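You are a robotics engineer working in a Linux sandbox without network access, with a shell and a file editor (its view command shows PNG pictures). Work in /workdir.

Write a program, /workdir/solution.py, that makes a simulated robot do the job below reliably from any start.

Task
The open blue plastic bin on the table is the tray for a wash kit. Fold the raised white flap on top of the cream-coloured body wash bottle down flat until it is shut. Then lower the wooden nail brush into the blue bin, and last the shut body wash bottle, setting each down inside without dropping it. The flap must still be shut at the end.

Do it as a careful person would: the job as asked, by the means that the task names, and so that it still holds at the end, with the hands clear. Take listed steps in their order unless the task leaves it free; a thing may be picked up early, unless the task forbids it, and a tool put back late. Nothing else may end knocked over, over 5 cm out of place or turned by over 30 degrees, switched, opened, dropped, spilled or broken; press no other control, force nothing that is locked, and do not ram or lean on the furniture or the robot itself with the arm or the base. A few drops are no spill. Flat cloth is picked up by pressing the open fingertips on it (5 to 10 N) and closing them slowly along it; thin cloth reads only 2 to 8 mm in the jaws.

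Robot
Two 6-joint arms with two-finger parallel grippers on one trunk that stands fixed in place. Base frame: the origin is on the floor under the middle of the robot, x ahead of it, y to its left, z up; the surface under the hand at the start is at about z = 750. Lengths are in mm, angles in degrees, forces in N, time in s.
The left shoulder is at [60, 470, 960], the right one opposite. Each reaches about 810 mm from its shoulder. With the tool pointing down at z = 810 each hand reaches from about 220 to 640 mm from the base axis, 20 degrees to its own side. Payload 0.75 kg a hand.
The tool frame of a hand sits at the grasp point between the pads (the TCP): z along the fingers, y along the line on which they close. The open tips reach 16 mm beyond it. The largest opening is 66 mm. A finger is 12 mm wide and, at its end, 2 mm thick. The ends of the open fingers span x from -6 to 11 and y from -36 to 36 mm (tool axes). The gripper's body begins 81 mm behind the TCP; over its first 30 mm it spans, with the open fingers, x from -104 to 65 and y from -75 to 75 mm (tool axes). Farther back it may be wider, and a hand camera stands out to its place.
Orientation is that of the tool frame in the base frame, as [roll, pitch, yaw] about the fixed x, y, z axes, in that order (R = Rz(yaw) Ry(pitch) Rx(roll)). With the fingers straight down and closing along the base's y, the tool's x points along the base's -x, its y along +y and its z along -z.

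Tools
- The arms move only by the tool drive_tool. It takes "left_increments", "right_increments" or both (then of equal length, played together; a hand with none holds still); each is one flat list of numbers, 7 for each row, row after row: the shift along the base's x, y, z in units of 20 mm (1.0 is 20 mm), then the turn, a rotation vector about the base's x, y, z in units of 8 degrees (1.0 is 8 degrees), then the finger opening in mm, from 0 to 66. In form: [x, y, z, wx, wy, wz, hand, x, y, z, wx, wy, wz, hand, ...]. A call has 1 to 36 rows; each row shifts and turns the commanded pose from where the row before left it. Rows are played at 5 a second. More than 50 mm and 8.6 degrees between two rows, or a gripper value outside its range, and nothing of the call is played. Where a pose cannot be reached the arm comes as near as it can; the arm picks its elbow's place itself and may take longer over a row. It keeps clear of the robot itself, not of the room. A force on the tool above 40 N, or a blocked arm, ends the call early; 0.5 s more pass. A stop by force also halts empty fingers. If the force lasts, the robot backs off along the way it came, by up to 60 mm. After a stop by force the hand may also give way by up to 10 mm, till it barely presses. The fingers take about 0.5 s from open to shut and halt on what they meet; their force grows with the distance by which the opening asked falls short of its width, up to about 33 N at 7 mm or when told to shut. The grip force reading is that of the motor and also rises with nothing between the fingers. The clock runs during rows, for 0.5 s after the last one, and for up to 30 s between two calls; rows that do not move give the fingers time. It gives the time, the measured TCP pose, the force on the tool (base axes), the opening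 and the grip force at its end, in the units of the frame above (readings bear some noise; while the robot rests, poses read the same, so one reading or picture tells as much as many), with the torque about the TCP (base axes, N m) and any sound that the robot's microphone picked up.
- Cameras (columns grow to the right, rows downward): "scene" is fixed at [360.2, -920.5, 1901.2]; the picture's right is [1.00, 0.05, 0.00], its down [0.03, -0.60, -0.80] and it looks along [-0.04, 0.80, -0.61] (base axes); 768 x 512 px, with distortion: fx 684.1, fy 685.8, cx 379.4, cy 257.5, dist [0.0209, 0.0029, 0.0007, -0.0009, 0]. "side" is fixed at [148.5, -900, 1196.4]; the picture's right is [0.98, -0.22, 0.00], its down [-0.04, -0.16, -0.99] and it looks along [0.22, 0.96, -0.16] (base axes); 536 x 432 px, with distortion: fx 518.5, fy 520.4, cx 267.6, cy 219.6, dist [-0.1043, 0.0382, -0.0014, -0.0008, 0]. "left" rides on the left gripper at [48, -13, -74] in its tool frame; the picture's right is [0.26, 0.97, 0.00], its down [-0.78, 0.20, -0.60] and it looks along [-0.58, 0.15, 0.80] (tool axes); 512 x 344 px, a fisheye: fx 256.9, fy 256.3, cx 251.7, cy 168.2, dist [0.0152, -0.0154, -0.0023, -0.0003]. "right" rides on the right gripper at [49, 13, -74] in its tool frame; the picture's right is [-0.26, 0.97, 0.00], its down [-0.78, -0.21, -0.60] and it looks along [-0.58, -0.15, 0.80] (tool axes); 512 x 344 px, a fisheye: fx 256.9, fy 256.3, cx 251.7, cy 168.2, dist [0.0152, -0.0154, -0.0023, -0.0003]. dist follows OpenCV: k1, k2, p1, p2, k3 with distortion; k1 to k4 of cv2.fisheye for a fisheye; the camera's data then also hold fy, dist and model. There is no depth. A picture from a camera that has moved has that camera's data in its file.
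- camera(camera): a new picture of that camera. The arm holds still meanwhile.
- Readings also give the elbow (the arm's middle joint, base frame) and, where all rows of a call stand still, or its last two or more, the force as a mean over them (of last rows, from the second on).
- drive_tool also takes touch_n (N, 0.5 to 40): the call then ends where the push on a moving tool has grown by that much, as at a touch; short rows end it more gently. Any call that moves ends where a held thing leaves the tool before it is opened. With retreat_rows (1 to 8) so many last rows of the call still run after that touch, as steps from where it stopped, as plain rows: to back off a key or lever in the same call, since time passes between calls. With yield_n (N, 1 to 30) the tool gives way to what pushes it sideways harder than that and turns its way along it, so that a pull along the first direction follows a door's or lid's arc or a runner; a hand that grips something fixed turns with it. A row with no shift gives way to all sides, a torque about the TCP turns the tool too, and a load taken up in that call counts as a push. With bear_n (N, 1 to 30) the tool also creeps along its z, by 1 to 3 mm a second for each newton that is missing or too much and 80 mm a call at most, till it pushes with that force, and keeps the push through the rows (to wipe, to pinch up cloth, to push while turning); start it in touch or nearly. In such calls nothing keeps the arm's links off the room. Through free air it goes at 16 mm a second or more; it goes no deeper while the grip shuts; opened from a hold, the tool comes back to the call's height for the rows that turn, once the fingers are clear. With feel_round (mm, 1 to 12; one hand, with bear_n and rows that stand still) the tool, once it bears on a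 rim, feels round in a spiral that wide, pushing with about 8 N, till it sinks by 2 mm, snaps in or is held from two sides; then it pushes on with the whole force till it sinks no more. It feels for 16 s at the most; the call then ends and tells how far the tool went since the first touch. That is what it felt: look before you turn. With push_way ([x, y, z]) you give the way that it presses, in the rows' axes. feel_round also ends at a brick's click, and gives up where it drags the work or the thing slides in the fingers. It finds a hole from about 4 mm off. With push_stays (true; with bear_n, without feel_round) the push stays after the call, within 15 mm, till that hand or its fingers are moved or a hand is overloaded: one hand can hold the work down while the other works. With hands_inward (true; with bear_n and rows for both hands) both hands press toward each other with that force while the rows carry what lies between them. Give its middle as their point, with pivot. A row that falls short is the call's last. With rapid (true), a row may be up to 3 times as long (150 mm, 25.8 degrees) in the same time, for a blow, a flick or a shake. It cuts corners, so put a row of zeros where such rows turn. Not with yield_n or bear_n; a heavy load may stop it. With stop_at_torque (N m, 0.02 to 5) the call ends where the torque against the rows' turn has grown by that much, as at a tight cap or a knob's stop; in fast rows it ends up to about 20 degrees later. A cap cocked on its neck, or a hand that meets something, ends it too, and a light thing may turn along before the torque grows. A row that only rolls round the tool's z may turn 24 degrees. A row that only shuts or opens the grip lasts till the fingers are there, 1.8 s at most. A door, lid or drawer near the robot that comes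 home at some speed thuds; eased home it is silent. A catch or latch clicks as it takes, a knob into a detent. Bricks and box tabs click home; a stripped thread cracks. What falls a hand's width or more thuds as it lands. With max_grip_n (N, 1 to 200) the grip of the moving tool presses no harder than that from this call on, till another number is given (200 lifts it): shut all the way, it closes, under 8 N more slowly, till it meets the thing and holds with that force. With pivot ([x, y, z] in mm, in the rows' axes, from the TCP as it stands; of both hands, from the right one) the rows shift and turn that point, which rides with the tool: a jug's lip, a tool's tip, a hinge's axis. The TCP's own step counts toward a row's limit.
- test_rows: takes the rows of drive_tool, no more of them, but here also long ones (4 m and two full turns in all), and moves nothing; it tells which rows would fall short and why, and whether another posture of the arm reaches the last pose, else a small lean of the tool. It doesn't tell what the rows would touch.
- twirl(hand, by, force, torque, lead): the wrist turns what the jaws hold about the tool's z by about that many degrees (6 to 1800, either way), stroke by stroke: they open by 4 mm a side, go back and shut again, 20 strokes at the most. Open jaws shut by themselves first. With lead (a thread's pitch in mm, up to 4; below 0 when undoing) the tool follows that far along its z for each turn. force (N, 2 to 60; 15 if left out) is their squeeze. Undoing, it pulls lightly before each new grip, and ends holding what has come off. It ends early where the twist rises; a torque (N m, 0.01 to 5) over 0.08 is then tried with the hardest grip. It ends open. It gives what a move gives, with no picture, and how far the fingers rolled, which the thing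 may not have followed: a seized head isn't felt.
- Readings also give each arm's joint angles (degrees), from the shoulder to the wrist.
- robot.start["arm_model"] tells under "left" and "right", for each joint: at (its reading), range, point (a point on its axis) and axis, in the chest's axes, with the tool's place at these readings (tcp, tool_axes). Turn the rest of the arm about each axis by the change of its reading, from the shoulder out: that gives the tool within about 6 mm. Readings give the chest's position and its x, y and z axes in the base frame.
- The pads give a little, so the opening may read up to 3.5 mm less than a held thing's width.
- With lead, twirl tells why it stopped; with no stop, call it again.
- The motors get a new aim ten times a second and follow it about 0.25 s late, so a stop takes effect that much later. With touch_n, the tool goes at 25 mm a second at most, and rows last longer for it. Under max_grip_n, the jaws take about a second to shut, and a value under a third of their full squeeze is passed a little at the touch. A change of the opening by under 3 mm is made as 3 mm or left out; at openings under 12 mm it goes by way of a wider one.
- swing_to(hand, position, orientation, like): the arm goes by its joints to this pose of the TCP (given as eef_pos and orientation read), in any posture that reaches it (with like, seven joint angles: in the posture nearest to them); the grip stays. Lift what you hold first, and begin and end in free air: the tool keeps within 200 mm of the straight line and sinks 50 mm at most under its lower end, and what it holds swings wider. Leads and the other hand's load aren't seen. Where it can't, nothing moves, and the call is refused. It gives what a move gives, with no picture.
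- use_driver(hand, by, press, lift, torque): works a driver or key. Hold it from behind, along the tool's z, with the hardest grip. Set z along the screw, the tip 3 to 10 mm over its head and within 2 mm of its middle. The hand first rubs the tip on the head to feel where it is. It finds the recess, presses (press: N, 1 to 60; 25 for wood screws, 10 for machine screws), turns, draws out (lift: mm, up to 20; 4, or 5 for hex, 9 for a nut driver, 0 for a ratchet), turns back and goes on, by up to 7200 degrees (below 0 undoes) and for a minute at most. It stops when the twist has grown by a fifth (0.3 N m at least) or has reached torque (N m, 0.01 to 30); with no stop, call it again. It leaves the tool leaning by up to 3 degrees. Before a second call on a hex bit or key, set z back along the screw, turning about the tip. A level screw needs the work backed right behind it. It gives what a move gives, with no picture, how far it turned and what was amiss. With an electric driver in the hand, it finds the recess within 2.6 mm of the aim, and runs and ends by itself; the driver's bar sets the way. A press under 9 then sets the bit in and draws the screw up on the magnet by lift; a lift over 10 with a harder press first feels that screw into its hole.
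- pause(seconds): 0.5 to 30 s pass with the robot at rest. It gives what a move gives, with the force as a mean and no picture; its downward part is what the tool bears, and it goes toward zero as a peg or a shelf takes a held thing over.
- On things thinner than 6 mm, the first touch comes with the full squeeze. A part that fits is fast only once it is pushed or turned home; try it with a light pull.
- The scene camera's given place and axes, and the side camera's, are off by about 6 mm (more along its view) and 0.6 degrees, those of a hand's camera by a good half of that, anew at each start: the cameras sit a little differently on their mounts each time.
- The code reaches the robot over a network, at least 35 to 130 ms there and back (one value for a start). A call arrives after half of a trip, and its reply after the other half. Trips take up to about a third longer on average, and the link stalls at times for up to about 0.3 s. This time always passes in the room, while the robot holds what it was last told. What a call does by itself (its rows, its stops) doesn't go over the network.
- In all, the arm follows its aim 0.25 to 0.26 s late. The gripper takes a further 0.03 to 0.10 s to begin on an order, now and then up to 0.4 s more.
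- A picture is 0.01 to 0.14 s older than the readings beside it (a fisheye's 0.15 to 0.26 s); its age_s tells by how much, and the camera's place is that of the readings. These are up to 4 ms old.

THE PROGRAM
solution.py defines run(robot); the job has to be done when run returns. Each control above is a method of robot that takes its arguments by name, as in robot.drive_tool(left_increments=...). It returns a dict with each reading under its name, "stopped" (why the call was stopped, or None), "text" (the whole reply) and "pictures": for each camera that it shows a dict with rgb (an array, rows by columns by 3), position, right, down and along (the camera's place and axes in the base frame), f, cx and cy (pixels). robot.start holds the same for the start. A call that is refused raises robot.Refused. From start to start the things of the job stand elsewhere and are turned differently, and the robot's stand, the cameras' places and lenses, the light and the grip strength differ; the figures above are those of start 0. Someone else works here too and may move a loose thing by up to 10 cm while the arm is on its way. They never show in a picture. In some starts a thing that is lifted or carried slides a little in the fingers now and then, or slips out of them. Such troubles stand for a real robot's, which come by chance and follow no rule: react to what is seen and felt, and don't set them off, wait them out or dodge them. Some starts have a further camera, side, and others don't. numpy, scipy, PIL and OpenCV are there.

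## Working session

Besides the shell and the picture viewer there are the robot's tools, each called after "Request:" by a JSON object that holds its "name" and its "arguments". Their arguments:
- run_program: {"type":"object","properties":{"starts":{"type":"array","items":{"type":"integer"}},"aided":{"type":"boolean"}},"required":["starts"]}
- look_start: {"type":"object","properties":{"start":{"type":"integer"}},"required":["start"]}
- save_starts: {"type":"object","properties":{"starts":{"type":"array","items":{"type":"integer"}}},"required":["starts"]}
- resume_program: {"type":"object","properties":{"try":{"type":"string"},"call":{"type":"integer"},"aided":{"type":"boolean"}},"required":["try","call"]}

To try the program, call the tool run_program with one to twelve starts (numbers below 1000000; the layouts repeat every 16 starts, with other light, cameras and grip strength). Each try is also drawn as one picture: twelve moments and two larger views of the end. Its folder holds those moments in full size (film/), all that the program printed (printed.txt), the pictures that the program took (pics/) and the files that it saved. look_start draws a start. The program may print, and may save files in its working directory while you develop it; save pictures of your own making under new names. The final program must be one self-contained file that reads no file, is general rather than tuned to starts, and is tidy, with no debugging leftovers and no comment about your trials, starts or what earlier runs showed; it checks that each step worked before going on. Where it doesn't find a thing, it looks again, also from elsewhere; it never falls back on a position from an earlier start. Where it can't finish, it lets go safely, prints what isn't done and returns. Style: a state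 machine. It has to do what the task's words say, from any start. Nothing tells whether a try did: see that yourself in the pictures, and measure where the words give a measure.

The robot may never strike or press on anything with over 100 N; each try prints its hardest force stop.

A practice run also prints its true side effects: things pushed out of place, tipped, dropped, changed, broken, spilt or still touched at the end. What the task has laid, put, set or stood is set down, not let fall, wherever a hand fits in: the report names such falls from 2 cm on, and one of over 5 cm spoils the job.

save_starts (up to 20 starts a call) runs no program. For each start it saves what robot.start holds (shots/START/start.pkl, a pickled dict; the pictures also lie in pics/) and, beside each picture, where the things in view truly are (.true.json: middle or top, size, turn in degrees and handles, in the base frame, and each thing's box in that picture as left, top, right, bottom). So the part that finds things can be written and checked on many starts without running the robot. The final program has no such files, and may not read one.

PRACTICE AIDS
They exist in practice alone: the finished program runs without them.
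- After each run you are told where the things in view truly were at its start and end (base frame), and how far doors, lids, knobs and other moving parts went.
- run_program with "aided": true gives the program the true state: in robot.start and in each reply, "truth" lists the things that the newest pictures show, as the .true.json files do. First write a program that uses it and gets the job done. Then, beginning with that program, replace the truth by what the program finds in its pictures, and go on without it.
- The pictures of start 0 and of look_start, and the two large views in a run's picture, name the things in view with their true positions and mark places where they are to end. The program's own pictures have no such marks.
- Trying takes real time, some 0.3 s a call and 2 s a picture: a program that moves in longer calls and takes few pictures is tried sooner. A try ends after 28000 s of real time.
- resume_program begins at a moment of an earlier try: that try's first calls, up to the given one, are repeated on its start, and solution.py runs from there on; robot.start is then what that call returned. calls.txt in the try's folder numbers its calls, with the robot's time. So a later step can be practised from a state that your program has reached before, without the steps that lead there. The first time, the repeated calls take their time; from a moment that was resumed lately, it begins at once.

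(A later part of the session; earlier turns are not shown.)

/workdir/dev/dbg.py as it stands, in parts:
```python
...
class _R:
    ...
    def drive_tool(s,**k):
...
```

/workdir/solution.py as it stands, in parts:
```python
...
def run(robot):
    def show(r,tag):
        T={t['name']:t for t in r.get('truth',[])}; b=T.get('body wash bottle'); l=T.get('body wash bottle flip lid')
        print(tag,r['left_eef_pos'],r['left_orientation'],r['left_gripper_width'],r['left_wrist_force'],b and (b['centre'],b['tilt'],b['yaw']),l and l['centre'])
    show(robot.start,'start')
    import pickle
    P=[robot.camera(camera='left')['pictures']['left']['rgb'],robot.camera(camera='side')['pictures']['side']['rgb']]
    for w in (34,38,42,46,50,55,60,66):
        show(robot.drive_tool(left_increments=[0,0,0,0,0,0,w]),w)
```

Request:
{"name": "resume_program", "arguments": {"try": "024_start1035", "call": 103, "aided": true}}

```text
start 1035: the program ran to its end; ended at 187 s after 10 calls; force stops 0; side effects: none; picture: runs/025_start1035/film.png
truly, at the start (base frame, mm): body wash bottle flip lid middle [293.0, 90.0, 944.0], turned to 110.0 degrees (shut 0.0, open 150.0); nail brush middle [601.0, 165.0, 767.0], turned -110.0 degrees; bottle bin middle [418.0, 366.0, 812.0], turned 131.0 degrees; body wash bottle middle [273.0, 68.0, 838.0], turned -43.0 degrees; kitchen scale tare button middle [554.0, -465.0, 769.0], slid to -0.0 (shut 0.0, open 2.0); kitchen scale middle [640.0, -410.0, 759.0], turned -90.0 degrees; bottle cap middle [600.0, -230.0, 831.0], turned -85.0 degrees; medium travel bottle middle [600.0, -230.0, 793.0], turned -85.0 degrees; bottle cap middle [690.0, -235.0, 831.0], turned -95.0 degrees; white spray button middle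 [699.0, 546.0, 859.0], slid to -0.0 (shut 0.0, open 5.0); spray top middle [699.0, 546.0, 803.0], turned -25.0 degrees
truly, at the end (base frame, mm): body wash bottle flip lid middle [384.0, 344.0, 934.0], turned to -0.0 degrees (shut 0.0, open 150.0); nail brush middle [450.0, 397.0, 771.0], turned 133.0 degrees; bottle bin middle [418.0, 366.0, 812.0], turned 131.0 degrees; body wash bottle middle [384.0, 345.0, 842.0], turned 2.0 degrees; spray top middle [699.0, 546.0, 803.0], turned -25.0 degrees; slim spray bottle middle [699.0, 546.0, 795.0], turned -25.0 degrees; spray top middle [761.0, 536.0, 811.0], turned 20.0 degrees; tall spray bottle middle [761.0, 536.0, 803.0], turned 20.0 degrees
truly, parts that move: body wash bottle flip lid turns from 0 (shut) to 150 (open) degrees: 110 at the start, -0 to 110 on the way, -0 at the end; kitchen scale tare button slides from 0 (shut) to 2 (open) mm: -0 at the start, -0 to -0 on the way, -0 at the end; white spray button slides from 0 (shut) to 5 (open) mm: -0 at the start, -0 to -0 on the way, -0 at the end; blue spray button slides from 0 (shut) to 5 (open) mm: -0 at the start, -0 to -0 on the way, -0 at the end; soap pump slides from 0 (shut) to 11 (open) mm: -0 at the start, -0 to -0 on the way, -0 at the end
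start [384.1, 343.3, 921.8] [177.4, -0.4, 101.3] 37.0 [2.5, -0.6, 8.1] ([385.0, 344.0, 842.0], 1, 1.0) [384.0, 343.0, 935.0]
34 [384.0, 343.2, 922.0] [177.5, -0.3, 101.2] 37.0 [1.7, -1.8, 1.7] ([385.0, 344.0, 842.0], 1, 1.0) [384.0, 343.0, 935.0]
38 [383.9, 343.1, 922.0] [177.5, -0.3, 101.3] 38.2 [2.2, -1.3, -0.3] ([384.0, 345.0, 842.0], 0, 2.0) [384.0, 344.0, 934.0]
42 [383.8, 343.0, 921.9] [177.5, -0.2, 101.3] 42.3 [2.5, -2.0, -0.2] ([384.0, 345.0, 842.0], 0, 2.0) [384.0, 344.0, 934.0]
46 [383.3, 343.2, 922.0] [177.7, -0.3, 101.3] 46.4 [-6.9, 3.6, -3.0] ([384.0, 345.0, 842.0], 0, 2.0) [384.0, 344.0, 934.0]
50 [384.5, 343.4, 921.7] [177.4, -0.3, 101.3] 50.2 [4.6, -2.4, 1.7] ([384.0, 345.0, 842.0], 0, 2.0) [384.0, 344.0, 934.0]
55 [384.3, 343.3, 921.7] [177.4, -0.3, 101.3] 55.4 [3.4, -1.1, 0.7] ([384.0, 345.0, 842.0], 0, 2.0) [384.0, 344.0, 934.0]
60 [384.2, 343.2, 921.6] [177.5, -0.2, 101.3] 60.3 [1.7, -1.1, 1.2] ([384.0, 345.0, 842.0], 0, 2.0) [384.0, 344.0, 934.0]
66 [384.2, 343.1, 921.6] [177.5, -0.2, 101.3] 66.0 [-1.2, -0.6, 0.0] ([384.0, 345.0, 842.0], 0, 2.0) [384.0, 344.0, 934.0]
```

```bash
cd /workdir/dev; sed -i 's/for w in (34,38,42,46,50,55,60,66):/for w in (66,66,66):/; /P=\[robot/d; s/left_increments=\[0,0,0,0,0,0,w\]/left_increments=[0,0,0,0,0,0,w]*2/' ../solution.py; cat ../solution.py
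```

```text
import numpy as np
def run(robot):
    def show(r,tag):
        T={t['name']:t for t in r.get('truth',[])}; b=T.get('body wash bottle'); l=T.get('body wash bottle flip lid')
        print(tag,r['left_eef_pos'],r['left_orientation'],r['left_gripper_width'],r['left_wrist_force'],b and (b['centre'],b['tilt'],b['yaw']),l and l['centre'])
    show(robot.start,'start')
    import pickle
    for w in (66,66,66):
        show(robot.drive_tool(left_increments=[0,0,0,0,0,0,w]*2),w)
```

Request:
{"name": "resume_program", "arguments": {"try": "024_start1035", "call": 103, "aided": true}}

```text
start 1035: the program ran to its end; ended at 179 s after 3 calls; force stops 0; side effects: shower gel is still touched; picture: runs/026_start1035/film.png
truly, at the start (base frame, mm): body wash bottle flip lid middle [293.0, 90.0, 944.0], turned to 110.0 degrees (shut 0.0, open 150.0); nail brush middle [601.0, 165.0, 767.0], turned -110.0 degrees; bottle bin middle [418.0, 366.0, 812.0], turned 131.0 degrees; body wash bottle middle [273.0, 68.0, 838.0], turned -43.0 degrees; kitchen scale tare button middle [554.0, -465.0, 769.0], slid to -0.0 (shut 0.0, open 2.0); kitchen scale middle [640.0, -410.0, 759.0], turned -90.0 degrees; bottle cap middle [600.0, -230.0, 831.0], turned -85.0 degrees; medium travel bottle middle [600.0, -230.0, 793.0], turned -85.0 degrees; bottle cap middle [690.0, -235.0, 831.0], turned -95.0 degrees; white spray button middle [699.0, 546.0, 859.0], slid to -0.0 (shut 0.0, open 5.0); spray top middle [699.0, 546.0, 803.0], turned -25.0 degrees
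truly, at the end (base frame, mm): body wash bottle flip lid middle [397.0, 346.0, 935.0], turned to -0.0 degrees (shut 0.0, open 150.0); nail brush middle [450.0, 397.0, 771.0], turned 133.0 degrees; bottle bin middle [418.0, 366.0, 812.0], turned 131.0 degrees; body wash bottle middle [399.0, 348.0, 842.0], turned 1.0 degrees; spray top middle [699.0, 546.0, 803.0], turned -25.0 degrees; slim spray bottle middle [699.0, 546.0, 795.0], turned -25.0 degrees; spray top middle [761.0, 536.0, 811.0], turned 20.0 degrees; tall spray bottle middle [761.0, 536.0, 803.0], turned 20.0 degrees
truly, parts that move: body wash bottle flip lid turns from 0 (shut) to 150 (open) degrees: 110 at the start, -0 to 110 on the way, -0 at the end; kitchen scale tare button slides from 0 (shut) to 2 (open) mm: -0 at the start, -0 to -0 on the way, -0 at the end; white spray button slides from 0 (shut) to 5 (open) mm: -0 at the start, -0 to -0 on the way, -0 at the end
start [384.1, 343.3, 921.8] [177.4, -0.4, 101.3] 37.0 [2.5, -0.6, 8.1] ([385.0, 344.0, 842.0], 1, 1.0) [384.0, 343.0, 935.0]
66 [384.1, 343.1, 922.0] [177.5, -0.3, 101.3] 66.0 [2.4, -1.4, 0.9] ([399.0, 348.0, 842.0], 1, 1.0) [397.0, 346.0, 935.0]
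66 [384.1, 343.1, 922.0] [177.5, -0.3, 101.3] 66.0 [1.8, -1.7, 1.1] ([399.0, 348.0, 842.0], 1, 1.0) [397.0, 346.0, 935.0]
66 [384.1, 343.1, 922.0] [177.4, -0.3, 101.3] 66.0 [2.0, -0.9, 1.0] ([399.0, 348.0, 842.0], 1, 1.0) [397.0, 346.0, 935.0]
```

```bash
cd /workdir/dev; cat > ../solution.py <<'E'
import numpy as np
def run(robot):
    def show(r,tag):
        T={t['name']:t for t in r.get('truth',[])}; b=T.get('body wash bottle'); l=T.get('body wash bottle flip lid')
        print(tag,r['time'],r['left_eef_pos'],r['left_gripper_width'],r['left_wrist_force'],b and (b['centre'],b['tilt'],b['yaw']),l and l['centre'])
    show(robot.start,'start')
    w=robot.start['left_gripper_width']
    for ws in ([w+4,w+4],[66,66]):
        show(robot.drive_tool(left_increments=[x for w in ws for x in [0,0,0,0,0,0,w]]),ws)
E
grep -B1 -A1 'moved body' ../runs/024_start1041/log.txt ../runs/024_start1054/log.txt | cut -c1-220; grep -c 'moved body' ../runs/01[7-9]_*/log.txt ../runs/02[34]_*/log.txt | grep -v ':0' | wc -l; grep -h -A1 'moved body' ../runs/01[7-9]_*/log.txt ../runs/02[34]_*/log.txt | grep -v '^--' | paste - - | sed -e 's/  */ /g; s/!! moved body wash bottle//; s/\.0//g; s/at \[.*F/F/' | cut -c1-170
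```

```text
../runs/024_start1041/log.txt-      .113 t177 l n2 d[0.  0.  7.1] at [288.3 393.4 922.3] F [-1.  1.  2.] w 37.1 flap -0.0 held [  4.7   4.6 -80.3] tilt 1 z 754.0 ax [-0.6  0.6] rerr 0.5 s279
../runs/024_start1041/log.txt:      !! moved body wash bottle [293.0, 398.0, 842.0] -> [302.0, 390.0, 842.0] yaw -35.0 -39.0 tilt 0
../runs/024_start1041/log.txt-      .114 t178 l n2 d[0. 0. 0.] at [286.7 393.6 921.6] F [-6.  3. -1.] w 65.9 flap -0.0  rerr 0.3 s279
../runs/024_start1041/log.txt:      !! moved body wash bottle [302.0, 390.0, 842.0] -> [305.0, 389.0, 842.0] yaw -39.0 -40.0 tilt 0
../runs/024_start1041/log.txt-      .115 t180 l n10 d[  2.1   1.7 106. ] at [ 288.3  394.7 1019.4] F [ 1.  1. -8.] w 65.9 flap -0.0  rerr 0.6 s347
--
../runs/024_start1054/log.txt-      .39 t64 l n3 d[ 0.   0.  12.7] at [311.8 144.4 951.9] F [-7. 10.  2.] w 0.0 flap 0.0  rerr 1.3 s450
../runs/024_start1054/log.txt:      !! moved body wash bottle [304.0, 142.0, 838.0] -> [308.0, 141.0, 838.0] yaw 91.0 91.0 tilt 2
../runs/024_start1054/log.txt-      .40 t65 l n3 d[ 0.  0. 20.] at [309.7 145.9 961.6] F [-6.  8. -6.] w 0.0 flap -0.0  rerr 0.3 s457
../runs/024_start1054/log.txt:      !! moved body wash bottle [308.0, 141.0, 838.0] -> [305.0, 141.0, 838.0] yaw 91.0 91.0 tilt 1
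../runs/024_start1054/log.txt-      .41 t67 l n4 d[-3.1  1.  50.6] at [ 309.   143.9 1003.5] F [ 1. -1. -8.] w 0.0 flap -0.0  rerr 0.6 s479
--
../runs/024_start1054/log.txt-      .139 t246 l n2 d[0.  0.  6.7] at [291.9 310.2 921.4] F [ 1. -1.  4.] w 37.4 flap -0.0 held [  2.1   0.8 -79.4] tilt 0 z 754.0 ax [0. 0.] rerr 1.1 s319
../runs/024_start1054/log.txt:      !! moved body wash bottle [294.0, 311.0, 842.0] -> [293.0, 319.0, 842.0] yaw 108.0 111.0 tilt 0
../runs/024_start1054/log.txt-      .140 t247 l n2 d[0. 0. 0.] at [290.5 311.  921.5] F [-4.  1.  2.] w 65.9 flap -0.0  rerr 0.5 s320
13
  [379, 69, 838] -> [377, 71, 838] yaw 45 45 tilt 1	 .46 t85 l n6 d[ 0. 0. 57.5] F [-6. 6. -6.] w 0 flap -0 rerr 0.4 s513
  [365, -126, 838] -> [362, -125, 838] yaw 42 42 tilt 1	 .152 t319 l n2 d[0. 0. 0.] F [-5. 8. -3.] w 37.7 flap -0 rerr 0.5 s552
  [549, 160, 970] -> [539, 169, 842] yaw 27 36 tilt 1	 .174 t354 l n2 d[0. 0. 0.] F [-0. -1. -8.] w 65.9 flap -0 rerr 3.4 s568 heard: thud
  [253, 27, 864] -> [252, 27, 838] yaw -73 -73 tilt 0	 .151 t285 l n2 d[0. 0. 0.] F [-3. 2. -8.] w 65.9 flap -0 rerr 0.8 s526
  [590, 146, 842] -> [587, 146, 842] yaw -85 -85 tilt 0	 .184 t339 l n2 d[0. 0. 0.] F [ 7. -5. 3.] w 65.7 flap -0 rerr 0.4 s525
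  [616, 187, 842] -> [609, 191, 843] yaw 62 62 tilt 4	 .236 t444 l n6 d[ 0. 0. 53.6] F [-20. 10. -2.] w 0 flap -0 rerr 0.8 s533
  [609, 191, 843] -> [616, 187, 842] yaw 62 62 tilt 1	 .237 t446 l n3 d[ 0. 0. 20.] F [-16. 9. -6.] w 0 flap -0 rerr 0.4 s539
  [254, 25, 838] -> [253, 21, 838] yaw -73 -73 tilt 1	 .42 t75 r n3 d[ 0. 0. 20.7] F [ -8. -17. -2.] w 0 flap -0 rerr 0.7 s519
  [619, 182, 842] -> [616, 183, 842] yaw 59 59 tilt 1	 .269 t460 l n3 d[ 0. 0. 20.] F [-15. 8. -6.] w 0 flap -0 rerr 1.4 s545
  [620, 178, 842] -> [619, 180, 842] yaw 58 58 tilt 0	 .528 t812 l n8 d[ 0. 0. 82.3] F [-2. 2. -9.] w 0 flap -0 rerr 7.6 s548
  [621, 178, 842] -> [619, 180, 842] yaw 58 58 tilt 0	 .561 t856 l n8 d[ 0. 0. 82.7] F [-5. 2. -8.] w 0 flap -0 rerr 5 s543
  [623, 178, 842] -> [620, 180, 842] yaw 57 57 tilt 0	 .701 t1025 l n8 d[ 0. 0. 83.7] F [-1. 0. -9.] w 0 flap -0 rerr 7.4 s550
  [622, 178, 842] -> [624, 177, 842] yaw 57 57 tilt 3	 .770 t1110 l n8 d[ 0. 0. 77.2] F [-18. 10. -4.] w 0 flap -0 rerr 2 s537
  [624, 177, 842] -> [622, 178, 842] yaw 57 57 tilt 1	 .771 t1111 l n3 d[ 0. 0. 20.] F [-13. 8. -6.] w 0 flap -0 rerr 1.5 s544
  [291, 311, 842] -> [293, 298, 842] yaw 109 108 tilt 0	 .135 t246 l n2 d[0. 0. 0.] F [-1. 0. 2.] w 66.1 flap -0 rerr 0.4 s315
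  [320, -219, 838] -> [318, -221, 838] yaw 168 168 tilt 1	 .45 t86 r n3 d[ 0. 0. 12.2] F [-6. -7. 2.] w 0 flap -0 rerr 1.1 s411
  [364, -124, 838] -> [362, -126, 838] yaw 42 42 tilt 0	 .160 t326 l n2 d[0. 0. 0.] F [-12. 23. -0.] w 37.7 flap -0 rerr 0.8 s555
  [621, 192, 842] -> [619, 194, 842] yaw 67 67 tilt 0	 .259 t473 l n8 d[ 0. 0. 81.9] F [-2. 2. -9.] w 0 flap -0 rerr 5.4 s538
  [621, 192, 842] -> [624, 190, 842] yaw 67 67 tilt 3	 .332 t572 l n8 d[ 0. 0. 77.8] F [-15. 8. -6.] w 0 flap -0 rerr 1.9 s531
  [624, 190, 842] -> [618, 193, 842] yaw 67 67 tilt 1	 .333 t573 l n3 d[ 0. 0. 20.] F [-13. 6. -7.] w 0 flap -0 rerr 1.7 s539
  [413, 461, 842] -> [409, 460, 842] yaw -57 -57 tilt 1	 .95 t153 l n2 d[0. 0. 0.] F [-4. 1. 2.] w 65.8 flap -0 rerr 0.9 s385
  [357, 437, 842] -> [360, 439, 842] yaw -164 -163 tilt 0	 .106 t173 l n10 d[ 1. -1.4 104.5] F [ 0. -1. -9.] w 66 flap -0 rerr 1 s387
  [385, 344, 842] -> [399, 348, 842] yaw 1 1 tilt 1	 .104 t177 l n2 d[0. 0. 0.] F [ 3. -1. 0.] w 66 flap -0 rerr 0.9 s378
  [293, 398, 842] -> [302, 390, 842] yaw -35 -39 tilt 0	 .114 t178 l n2 d[0. 0. 0.] F [-6. 3. -1.] w 65.9 flap -0 rerr 0.3 s279
  [302, 390, 842] -> [305, 389, 842] yaw -39 -40 tilt 0	 .115 t180 l n10 d[ 2.1 1.7 106. ] F [ 1. 1. -8.] w 65.9 flap -0 rerr 0.6 s347
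  [304, 142, 838] -> [308, 141, 838] yaw 91 91 tilt 2	 .40 t65 l n3 d[ 0. 0. 20.] F [-6. 8. -6.] w 0 flap -0 rerr 0.3 s457
  [308, 141, 838] -> [305, 141, 838] yaw 91 91 tilt 1	 .41 t67 l n4 d[-3.1 1. 50.6] F [ 1. -1. -8.] w 0 flap -0 rerr 0.6 s479
  [294, 311, 842] -> [293, 319, 842] yaw 108 111 tilt 0	 .140 t247 l n2 d[0. 0. 0.] F [-4. 1. 2.] w 65.9 flap -0 rerr 0.5 s320
```

Request:
{"name": "resume_program", "arguments": {"try": "024_start1035", "call": 103, "aided": true}}

```text
start 1035: the program ran to its end; ended at 178 s after 2 calls; force stops 0; side effects: none; picture: runs/027_start1035/film.png
truly, at the start (base frame, mm): body wash bottle flip lid middle [293.0, 90.0, 944.0], turned to 110.0 degrees (shut 0.0, open 150.0); nail brush middle [601.0, 165.0, 767.0], turned -110.0 degrees; bottle bin middle [418.0, 366.0, 812.0], turned 131.0 degrees; body wash bottle middle [273.0, 68.0, 838.0], turned -43.0 degrees; kitchen scale tare button middle [554.0, -465.0, 769.0], slid to -0.0 (shut 0.0, open 2.0); kitchen scale middle [640.0, -410.0, 759.0], turned -90.0 degrees; bottle cap middle [600.0, -230.0, 831.0], turned -85.0 degrees; medium travel bottle middle [600.0, -230.0, 793.0], turned -85.0 degrees; bottle cap middle [690.0, -235.0, 831.0], turned -95.0 degrees; white spray button middle [699.0, 546.0, 859.0], slid to -0.0 (shut 0.0, open 5.0); spray top middle [699.0, 546.0, 803.0], turned -25.0 degrees
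truly, at the end (base frame, mm): body wash bottle flip lid middle [392.0, 350.0, 935.0], turned to -0.0 degrees (shut 0.0, open 150.0); nail brush middle [450.0, 397.0, 771.0], turned 133.0 degrees; bottle bin middle [418.0, 366.0, 812.0], turned 131.0 degrees; body wash bottle middle [391.0, 348.0, 842.0], turned 1.0 degrees; spray top middle [699.0, 546.0, 803.0], turned -25.0 degrees; slim spray bottle middle [699.0, 546.0, 795.0], turned -25.0 degrees; spray top middle [761.0, 536.0, 811.0], turned 20.0 degrees; tall spray bottle middle [761.0, 536.0, 803.0], turned 20.0 degrees
truly, parts that move: body wash bottle flip lid turns from 0 (shut) to 150 (open) degrees: 110 at the start, -0 to 110 on the way, -0 at the end; kitchen scale tare button slides from 0 (shut) to 2 (open) mm: -0 at the start, -0 to -0 on the way, -0 at the end; white spray button slides from 0 (shut) to 5 (open) mm: -0 at the start, -0 to -0 on the way, -0 at the end
start 175.2 [384.1, 343.3, 921.8] 37.0 [2.5, -0.6, 8.1] ([385.0, 344.0, 842.0], 1, 1.0) [384.0, 343.0, 935.0]
[41.0, 41.0] 177.0 [384.3, 343.2, 922.1] 41.1 [2.5, -1.4, 0.9] ([388.0, 345.0, 843.0], 2, 1.0) [384.0, 344.0, 935.0]
[66, 66] 178.3 [384.2, 343.2, 922.1] 66.0 [-3.8, 1.7, -0.7] ([392.0, 347.0, 842.0], 1, 1.0) [394.0, 347.0, 935.0]
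```

```bash
cd /workdir/dev; ls; wc -l p*.py; cat p6_job.py
```

```text
X.pkl
__pycache__
an1.py
an2.py
an3.py
an4.py
an5.py
an6.py
an7.py
build.py
calib.py
calib2.py
chk.py
crop.py
data.py
dbg.py
ed.py
fing.pkl
kin0.py
lg.sh
lib.py
mont.py
old_p2.py
old_p3.py
ov0.py
ov1.py
ov2.py
p1_geom.py
p2_models.py
p3_fit.py
p4_arm.py
p5_plan.py
p6_job.py
sab.txt
show.py
t1.py
t10.py
t11.py
t12.py
t13.py
t14.pkl
t14.py
t15.pkl
t15.py
t16.py
t2.py
t3.py
t4.py
t5.py
t6.py
t7.py
t8.py
t9.py
xlib.py
   83 p1_geom.py
  156 p2_models.py
  302 p3_fit.py
  302 p4_arm.py
  336 p5_plan.py
  493 p6_job.py
 1672 total


# ---------------------------------------------------------------- the job

RAISED_FLAP, SPRUNG_FLAP, NEARLY_FLAT = 110.0, 30.0, 22.0
SURE, LIKELY, PLAUSIBLE = 0.45, 0.35, 0.22  # scores of a fit
RELAY_COST = 8.0  # what it counts to set a thing down on its way and take it anew
MOST_SETBACKS = 14


class State(Enum):
    DECIDE = auto()
    SEARCH = auto()
    FOLD = auto()
    PRESS = auto()
    PICK = auto()
    PLACE = auto()
    INSPECT = auto()
    RECOVER = auto()
    RELEASE = auto()
    END = auto()


class Job:
    """The state machine. Each state's method does one step, checks it, and returns the next state."""

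    def __init__(self, robot):
        self.robot = robot
        self.arms = [Arm(robot, side) for side in SHOULDERS]
        self.arm = None
        self.room_views = {name: View(picture) for name, picture in robot.start["pictures"].items()
                           if name not in SHOULDERS}
        self.view = None
        self.things, self.lost, self.visited = {}, {}, []
        self.latched = False
        self.unchecked = None  # the thing that has been set into the bin but not yet seen there
        self.target = self.transfer = self.grip = self.drop = None
        self.handled, self.relayed = set(), []
        self.presses = self.setbacks = 0

    def run(self):
        steps = {State.DECIDE: self.decide, State.SEARCH: self.search, State.FOLD: self.fold,
                 State.PRESS: self.press, State.PICK: self.pick, State.PLACE: self.place,
                 State.INSPECT: self.inspect, State.RECOVER: self.recover, State.RELEASE: self.release}
        state = State.DECIDE
        while state is not State.END:
            try:
                state = steps[state]()
            except (Setback, self.robot.Refused) as trouble:
                print(f"{state.name.lower()}: {trouble}")
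                if isinstance(trouble, Slipped):
                    self.forget(self.target, self.arm.position)
                self.setbacks += 1
                if state is State.RECOVER:
                    state = State.RELEASE
                else:
                    state = State.RECOVER if self.setbacks <= MOST_SETBACKS + 4 or self.holding() else State.END
        self.report()

    def report(self):
        undone = [] if self.latched else ["the flap is not known to be shut"]
        undone += [f"the {name} is not in the bin" for name in ("brush", "bottle") if not self.stowed(name)]
        print("Not done: " + "; ".join(undone) if undone else "The flap is shut, and brush and bottle are in the bin.")

    # ---- what is known

    def others(self, name):
        return [thing for thing in self.things.values() if thing.name != name]

    def holding(self):
        return bool(self.arm and self.arm.held_width)

    def in_bin(self, thing):
        return bool(thing) and "bin" in self.things and inside_bin(self.things["bin"], thing.foot)

    def stowed(self, name):
        return self.in_bin(self.things.get(name))

    def forget(self, name, near=None):
        """Mark a thing as lost, to be sought first near its last place or the given one."""
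        if name in self.things:
            thing = self.things.pop(name)
            self.lost[name] = thing if near is None else replace(thing, foot=np.array([*near[:2], TABLE_Z]))

    def models(self, name):
        """The ways in which the named thing may be found."""
        unseen = Thing(name, TABLE_Z * UP, flap=RAISED_FLAP * (name == "bottle"))
        model = self.things.get(name) or self.lost.get(name) or unseen
        models = [model]
        if name in self.lost and name not in self.things:
            models = [replace(model, rest=rest) for rest in ["upright"] + FALLEN_RESTS[name]]
        if name == "bottle" and not self.latched and model.flap < 100:
            return models + [replace(model, rest="upright", flap=RAISED_FLAP)]
        return [guise for model in models for guise in model.guises()] if name == "brush" else models

    def note(self, fit):
        """Take over a fit from the working hand's camera; tells how far the thing is from where it was thought."""
        thing, known = fit.thing, self.things.get(fit.thing.name) or self.lost.get(fit.thing.name)
        if known and (thing.name == "brush" or thing.name == "bottle" and thing.rest == "upright" and thing.flap < 40):
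            thing = replace(thing, yaw=known.yaw + wrap(thing.yaw - known.yaw, 180))
        if known and thing.name == "bin":
            turned = wrap(thing.yaw - known.yaw, 180)
            for content in self.others("bin"):
                if inside_bin(known, content.foot):
                    self.things[content.name] = replace(content, yaw=content.yaw + turned,
                                                        foot=thing.foot + spin(turned) @ (content.foot - known.foot))
        if thing.name == "bottle" and self.latched:
            self.latched = thing.flap < SPRUNG_FLAP or thing.rest != "upright"
            thing = replace(thing, flap=0.0) if self.latched else thing
        shift = np.linalg.norm(thing.foot - known.foot) if known else np.inf
        if shift > 20:
            self.visited.append(thing)
        self.things[thing.name] = thing
        self.arm.learn(fit)
        return shift

    # ---- looking

    def use(self, arm):
        """Make this the working arm, once the other one is out of the way. With None, both arms make way."""
        for other in self.arms:
            if other is not arm:
                other.park()
        self.arm = arm

    def survey(self):
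        """Take new pictures of the room, with both arms out of the way."""
        self.use(None)
        self.room_views = {name: View(self.robot.camera(camera=name)["pictures"][name]) for name in self.room_views}

    def sight(self, expected, trust):
        """The best fit of a thing in a new picture of the working hand's camera."""
        self.view = self.arm.view()
        return self.identify(expected, trust)

    def identify(self, expected, trust):
        """The best fit of a thing in the latest picture. A fit within trust mm of the expected place counts more."""
        name, view = expected.name, copy.copy(self.view)
        for other in self.others(name):
            if not (self.arm.load and other.name == self.target):
                parts = screens(other, expected, view.position)
                view.hide([as_read(view, view.guess(other), part) for part in parts], 3)
        if name != "bin" and self.in_bin(expected):
            view.shade(name, [as_read(view, view.guess(expected), part) for part in self.things["bin"].parts()])
        fit = best_of(track(view, guise) for guise in expected.guises())
        rivals = [] if self.arm.load else find(view, self.models(name), expected.foot, 140)[:1]
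        if fit.score < SURE:
            rivals += [track(view, replace(expected, foot=foot)) for foot in expected.foot + oval(25, 25, 0, count=6)]
        if rivals and best_of(rivals).score > fit.score + 0.03:
            fit = best_of(rivals + [track(view, guise) for guise in best_of(rivals).thing.guises()])
        if name == "bottle" and self.latched and fit.thing.flap >= SPRUNG_FLAP:
            # From many sides an open flap hardly changes the outline, so it has to fit clearly better.
            shut = best_of(track(view, replace(thing, flap=0.0)) for thing in (expected, fit.thing))
            fit = shut if shut.score > fit.score - 0.1 else fit
        if name == "bin" and not self.arm.load:
            reverse = track(view, replace(fit.thing, yaw=wrap(fit.thing.yaw + 180)))
            fit = reverse if reverse.score > fit.score + 0.02 * (name in self.things) else fit
            if fit.score > SURE and fit.shown > 0.6:
                fit = self.untwist(view, fit)
        as_expected = np.linalg.norm(fit.thing.foot - expected.foot) < trust and not self.arm.load
        return replace(fit, score=fit.score + 0.17 * as_expected)

    def untwist(self, view, fit):
        """Find once how far the hand is turned about the vertical, from the bin's yaw as the fixed cameras see it."""
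        if self.arm.waist_lean[2]:
            return fit
        room = best_of(track(other, fit.thing) for other in self.room_views.values())
        twist = wrap(room.thing.yaw - fit.thing.yaw)
        if room.score < SURE or abs(twist) > 11:
            return fit
        self.arm.waist_lean = self.arm.waist_lean + twist * UP
        foot = view.pivot + spin(twist) @ (fit.thing.foot - view.pivot)
        lean = turn_of(spin(twist) @ turn(fit.lean))
        return refine(view, Fit(replace(fit.thing, foot=foot, yaw=room.thing.yaw), lean, fit.rise), FINE)

    def look_from_afar(self, thing, trust, margin, wish, lowest=FREE_HEIGHT, over_point=None, also=()):
        """The fit of a thing where it should be, sought from new angles until it shows well; or None."""
        room = Room([], self.visited + [thing] * (trust > 0))
        for attempt, swing in enumerate((0, 40, -40)):
            turned = spin(swing) @ wish
            pose = look_pose(self.arm, [thing, *also], room, margin + 20 * attempt, lowest, turned, over_point)
            if not pose:
                break
            self.arm.travel(*pose, lowest, tolerance=15.0)
            fit = self.sight(thing, trust)
            if fit.score > SURE and fit.shown > (0.2 if self.arm.load else 0.5):
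                return fit
            if fit.score > PLAUSIBLE + 0.1 and np.linalg.norm(fit.thing.foot - thing.foot) > trust:
                thing, trust = fit.thing, 0.0
            elif fit.score < PLAUSIBLE and (attempt or not trust):
                break
        return None

    def revisit(self, name, wish, **options):
        """Look at a known thing again, and once more if it has moved; tells whether it was seen at rest."""
        for _ in range(3):
            fit = self.look_from_afar(self.things[name], 25.0, 0 if self.arm.load else 12, wish, **options)
            if not fit:
                break
            if self.note(fit) < 20:
                return True
        return False

    def confirm(self, name, wish, **options):
        if not self.revisit(name, wish, **options):
            self.forget(name)
            raise Setback(f"the {name} is not where it was")

    def unmoved(self, thing):
        """Whether a fixed camera shows the thing just as it did before."""
        for name, before in self.room_views.items():
            old, new = track(before, thing), track(View(self.robot.camera(camera=name)["pictures"][name]), thing)
            if min(old.score, new.score) > LIKELY and np.linalg.norm(new.thing.foot - old.thing.foot) < 8:
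                return np.linalg.norm(new.thing.foot - thing.foot) < 45
        return False

    def look_closely(self, name):
        """Look from where the hand is; tells how far the thing is from where it was thought."""
        fit = self.sight(self.things[name], 15.0)
        if fit.score < LIKELY:
            self.forget(name)
            raise Setback(f"the {name} does not show from close by")
        return self.note(fit)

    def line_up(self, name, pose_for):
        """Go to a pose near the thing, and follow it until a picture shows it where it was thought."""
        for _ in range(4):
            before = self.things[name]
            position, rotation = pose_for(before)
            if np.linalg.norm((position - self.arm.position)[:2]) < 25 and self.arm.position[2] < position[2] + 40:
                self.arm.move(position, rotation, 4.0)
            else:
                self.arm.travel(position, rotation, FREE_HEIGHT)
            shift = self.look_closely(name)
            if shift > 25 or abs(self.things[name].flap - before.flap) > 25:
                raise Setback(f"the {name} is not as it was")
            if shift < 6:
                return
        raise Setback(f"the {name} does not keep its place")

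    def leads(self, name):
        """Fits of the named thing that are worth a closer look: its last place, then what the cameras suggest."""
        if name in self.lost:
            yield Fit(self.lost[name], np.zeros(3))
        if self.setbacks:
            self.survey()
        area = (self.lost[name].foot, 300) if name in self.handled else ((450, 0), 700)
        fits = [fit for view in self.room_views.values() for fit in find(view, self.models(name), *area)]
        yield from (fit for fit in best_apart(fits)[:3] if fit.score > PLAUSIBLE)
        for arm in self.arms:
            for inward, pitch in ((50, 10), (50, 35), (80, 25), (15, 10), (15, 35)):
                self.use(arm)
                bearing = -np.sign(arm.shoulder[1]) * inward
                position = arm.shoulder + spin(bearing) @ [220 + inward + 2 * pitch, 0, 130]
                arm.travel(position, attitude(bearing, pitch), FREE_HEIGHT, 20.0)
                fits = find(arm.view(), self.models(name), *area)
                yield from (fit for fit in fits[:1] if fit.score > PLAUSIBLE + 0.1)

    # ---- states

    def decide(self):
        if self.setbacks > MOST_SETBACKS:
            self.use(None)
            return State.END
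        self.target = next((name for name in ("bottle", "bin", "brush") if name not in self.things), None)
        if self.target:
            return State.SEARCH
        if self.things["bottle"].flap > NEARLY_FLAT:
            return State.FOLD
        if not self.latched:
            return State.PRESS
        if self.unchecked:
            return State.INSPECT
        self.target = next((name for name in ("brush", "bottle") if not self.stowed(name)), None)
        if self.target:
            return State.PICK
        self.use(None)
        return State.END

    def search(self):
        name = self.target
        for lead in self.leads(name):
            foot = lead.thing.foot
            self.use(min(self.arms, key=lambda arm: arm.distance(foot) - 60 * (arm is self.arm)))
            fit = self.look_from_afar(lead.thing, 45.0 * (lead.score > SURE), 45, attitude(self.arm.bearing(foot)))
            if fit:
                self.note(fit)
                return State.DECIDE
        if name != "bin" and self.in_bin(self.lost.get(name)):
            print(f"The {name} was left in the bin and shows nowhere else.")
            self.things[name] = self.lost[name]
            return State.DECIDE
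        self.setbacks += 4
        raise Setback(f"the {name} is not found")

    def take_stance(self):
        """Choose the arm and its stance for work on the flap."""
        if self.things["bottle"].rest != "upright":
            raise Setback("the bottle has fallen over with its flap open")
        plans = {arm: plan_sweep(arm, self.things["bottle"], self.others("bottle")) for arm in self.arms}
        arm = min(plans, key=lambda arm: plans[arm][1] - (arm is self.arm))
        if plans[arm][1] > UNFIT:
            raise Setback("the flap is out of reach")
        self.use(arm)
        return arm, plans[arm][0]

    def fold(self):
        """Carry the flap over with one open finger, along the arc of its hinge, so that the bottle stays put."""
        arm, stance = self.take_stance()
        self.confirm("bottle", sweep_poses(self.things["bottle"], [90], stance)[0][1])

        def above_start(bottle):
            position, rotation = sweep_poses(bottle, [bottle.flap + 25], stance)[0]
            return arm.raised(position, rotation, bottle.foot[2] + 250), rotation

        self.line_up("bottle", above_start)
        bottle, clicks = self.things["bottle"], arm.clicks
        start, *arc = sweep_poses(bottle, np.linspace(bottle.flap + 25, 12, int(bottle.flap / 16) + 3), stance)
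        arm.move(*start)
        for pose in arc:
            arm.follow([pose], 8.0)
        arm.lift(bottle.foot[2] + 250)
        self.things["bottle"] = replace(bottle, flap=10.0)
        self.latched = arm.clicks > clicks
        self.look_closely("bottle")
        if self.things["bottle"].flap > NEARLY_FLAT:
            raise Setback("the flap is still up")
        return State.DECIDE

    def press(self):
        """Press the front of the flap down with the shut fingertips until it clicks."""
        arm, stance = self.take_stance()

        def above_flap(bottle, height=48):
            rotation = sweep_poses(bottle, [0], stance)[0][1]
            position = bottle.to_base([0, -11, FLAP_TOP]) - TIP_LENGTH * rotation[:, 2]
            return arm.raised(position, rotation, position[2] + height), rotation

        self.line_up("bottle", above_flap)
        arm.set_opening(0.0)
        arm.move(*above_flap(self.things["bottle"], 14), tolerance=2.0)
        clicks = arm.clicks
        firm = arm.press_down(32.0, 27.0, lambda: arm.clicks > clicks)
        arm.shift(20 * UP)
        arm.lift(self.things["bottle"].foot[2] + 250)
        arm.set_opening(WIDE_OPEN)
        self.latched = arm.clicks > clicks
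        self.look_closely("bottle")
        self.presses += 1
        # A flap that is shut already gives no click: it then has to look flat after a firm press.
        if any(arm.clicks for arm in self.arms) or self.presses > 3:
            self.latched |= firm and self.things["bottle"].flap < 3 * min(self.presses, 4)
        if not self.latched:
            if self.presses == 2:  # it may be up and hidden against the cap, so it is folded once more
                self.things["bottle"] = replace(self.things["bottle"], flap=RAISED_FLAP)
            raise Setback("the flap has not clicked shut")
        self.handled.add("bottle")
        return State.DECIDE

    def plan_transfer(self):
        """Plan to take the target to the bin, or first to a spot from where that is easier."""
        thing, others, tray = self.things[self.target], self.others(self.target), self.things["bin"]
        *plan, cost = best_transfer(self.arms, thing, others, tray)
        worst = cost
        if cost > RELAY_COST + 6 and (cost > UNFIT or self.relayed.count(thing.name) < 2):
            self.survey()
            for spot in bare_spots(self.room_views["scene"], list(self.things.values()), self.arms):
                for yaw in range(0, 180, 45):
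                    site = replace(thing, foot=spot, yaw=yaw)
                    *first_leg, first = best_transfer(self.arms, thing, others, site)
                    second = best_transfer(self.arms, site, others, tray)[3]
                    if first + second + RELAY_COST < cost:
                        plan, cost, worst = first_leg, first + second + RELAY_COST, max(first, second)
        if worst > UNFIT:
            raise Setback(f"there is no way to bring the {thing.name} to the bin")
        self.transfer, self.grip, self.drop = plan

    def pick(self):
        name = self.target
        self.plan_transfer()
        arm, site = self.transfer.arm, self.transfer.site
        self.use(arm)
        if site.name == "bin" and not arm.waist_lean[2]:
            self.confirm("bin", attitude(arm.bearing(site.foot)))
            site = self.things["bin"]
        before = self.things[name]
        self.confirm(name, one(self.transfer.pick_poses(self.grip[None]))[1])
        if np.linalg.norm(self.things[name].foot - before.foot) > 35 or not self.latched:
            raise Setback(f"the {name} is not as it was")
        transfer = self.transfer = Transfer(arm, self.things[name], self.others(name), site)
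        self.grip, self.drop, cost = transfer.plan()
        if cost > UNFIT:
            raise Setback(f"the {name} is out of this arm's reach")
        grips = self.grip[None]

        def approach(thing):
            transfer.thing = thing
            return one(transfer.approach_poses(grips))

        self.line_up(name, approach)
        transfer.thing = self.things[name]
        position, rotation = one(transfer.pick_poses(grips))
        arm.move(position - 22 * rotation[:, 2], rotation, 4.0)
        arm.move(position, rotation, 4.0)
        if self.look_closely(name) > 12:
            raise Setback(f"the {name} has moved")
        transfer.thing = self.things[name]
        position, rotation = one(transfer.pick_poses(grips))
        if np.linalg.norm(position - arm.position) > 2:
            arm.move(position, rotation, 2.0)
        arm.set_opening(0.0)
        if not transfer.widths[0] < arm.width < transfer.widths[1]:
            raise Setback(f"the fingers have missed the {name}")
        arm.held_width = arm.width
        self.handled.add(name)
        parts = replace(transfer.thing, foot=np.zeros(3), yaw=0.0).parts()
        arm.load = [transfer.in_hand(part, grips)[0] for part in parts]
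        arm.lift(transfer.height)
        return State.PLACE

    def place(self):
        arm, name = self.arm, self.target
        if self.transfer.site.name == "bin":
            position, rotation = one(self.transfer.drop_poses(self.grip[None], self.drop[None]))
            known = dict(self.things)
            if not self.revisit("bin", rotation, lowest=self.transfer.height, over_point=position):
                self.things = known  # the load hides too much of the bin
                if not self.unmoved(known["bin"]):
                    self.forget("bin")
                    raise Setback("the bin is not where it was")
            transfer = Transfer(arm, self.transfer.thing, self.others(name), self.things["bin"])
            drop, cost = transfer.plan_drop(self.grip, self.drop)
            if cost > UNFIT:
                raise Setback(f"there is no room for the {name}")
            self.set_down(transfer, drop, 14.0)
            self.unchecked = name
        else:
            self.relayed.append(name)
            self.set_down(self.transfer, self.drop, 14.0)
        return State.DECIDE

    def set_down(self, transfer, drop, highest):
        """Lower the held thing until a support is felt, at most highest mm too early; then let go and draw back."""
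        arm, name = self.arm, self.target
        position, rotation = one(transfer.drop_poses(self.grip[None], drop[None]))
        arm.travel(arm.raised(position, rotation, position[2] + 45), rotation, transfer.height, tolerance=(4, 4, 12))
        arm.move(arm.raised(position, rotation, position[2] + 22), rotation, tolerance=(3.5, 3.5, 12))
        if not arm.press_down(55.0, 3.5) or arm.position[2] > position[2] + highest:
            raise Setback(f"the {name} does not come to rest where it should")
        self.things[name] = transfer.dropped(drop)
        arm.draw_back(WIDE_OPEN if name == "bottle" else arm.width + 20)

    def inspect(self):
        """See the thing that was last set into the bin rest there."""
        name, self.unchecked = self.unchecked, None
        for swing in (0, 70, -70):
            wish = attitude(self.arm.bearing(self.things["bin"].foot) + swing)
            self.confirm("bin", wish, also=[self.things[name]])
            fit = self.identify(self.things[name], 30.0)
            if fit.score > SURE:
                self.note(fit)
                return State.DECIDE
        self.forget(name)
        raise Setback(f"the {name} does not show in the bin")

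    def recover(self):
        """Set back what the hand still holds, and bring it up into free air with open fingers."""
        arm = self.arm
        if self.holding():
            thing = self.transfer.thing
            back = Transfer(arm, thing, self.others(thing.name), thing)
            self.set_down(back, np.array([*back.middle[:2], 0, self.grip[3], 0]), np.inf)
            self.unchecked = "brush" if self.stowed("brush") else None
        elif arm:
            arm.draw_back(arm.width + 20 if arm.width > 10 else arm.opening)
        return State.DECIDE

    def release(self):
        """As a last resort, lower what the hand holds onto whatever is below, and let go there."""
        arm = self.arm
        if self.holding():
            try:
                arm.press_down(400.0, 5.0)
            finally:
                self.forget(self.target, arm.position)
                arm.set_opening(WIDE_OPEN)
        arm.aim = turn(np.degrees(np.cross(UP, arm.rotation[:, 2]))) @ arm.rotation  # fingers about straight down
        arm.draw_back(WIDE_OPEN)
        return State.DECIDE


def run(robot):
    Job(robot).run()
```

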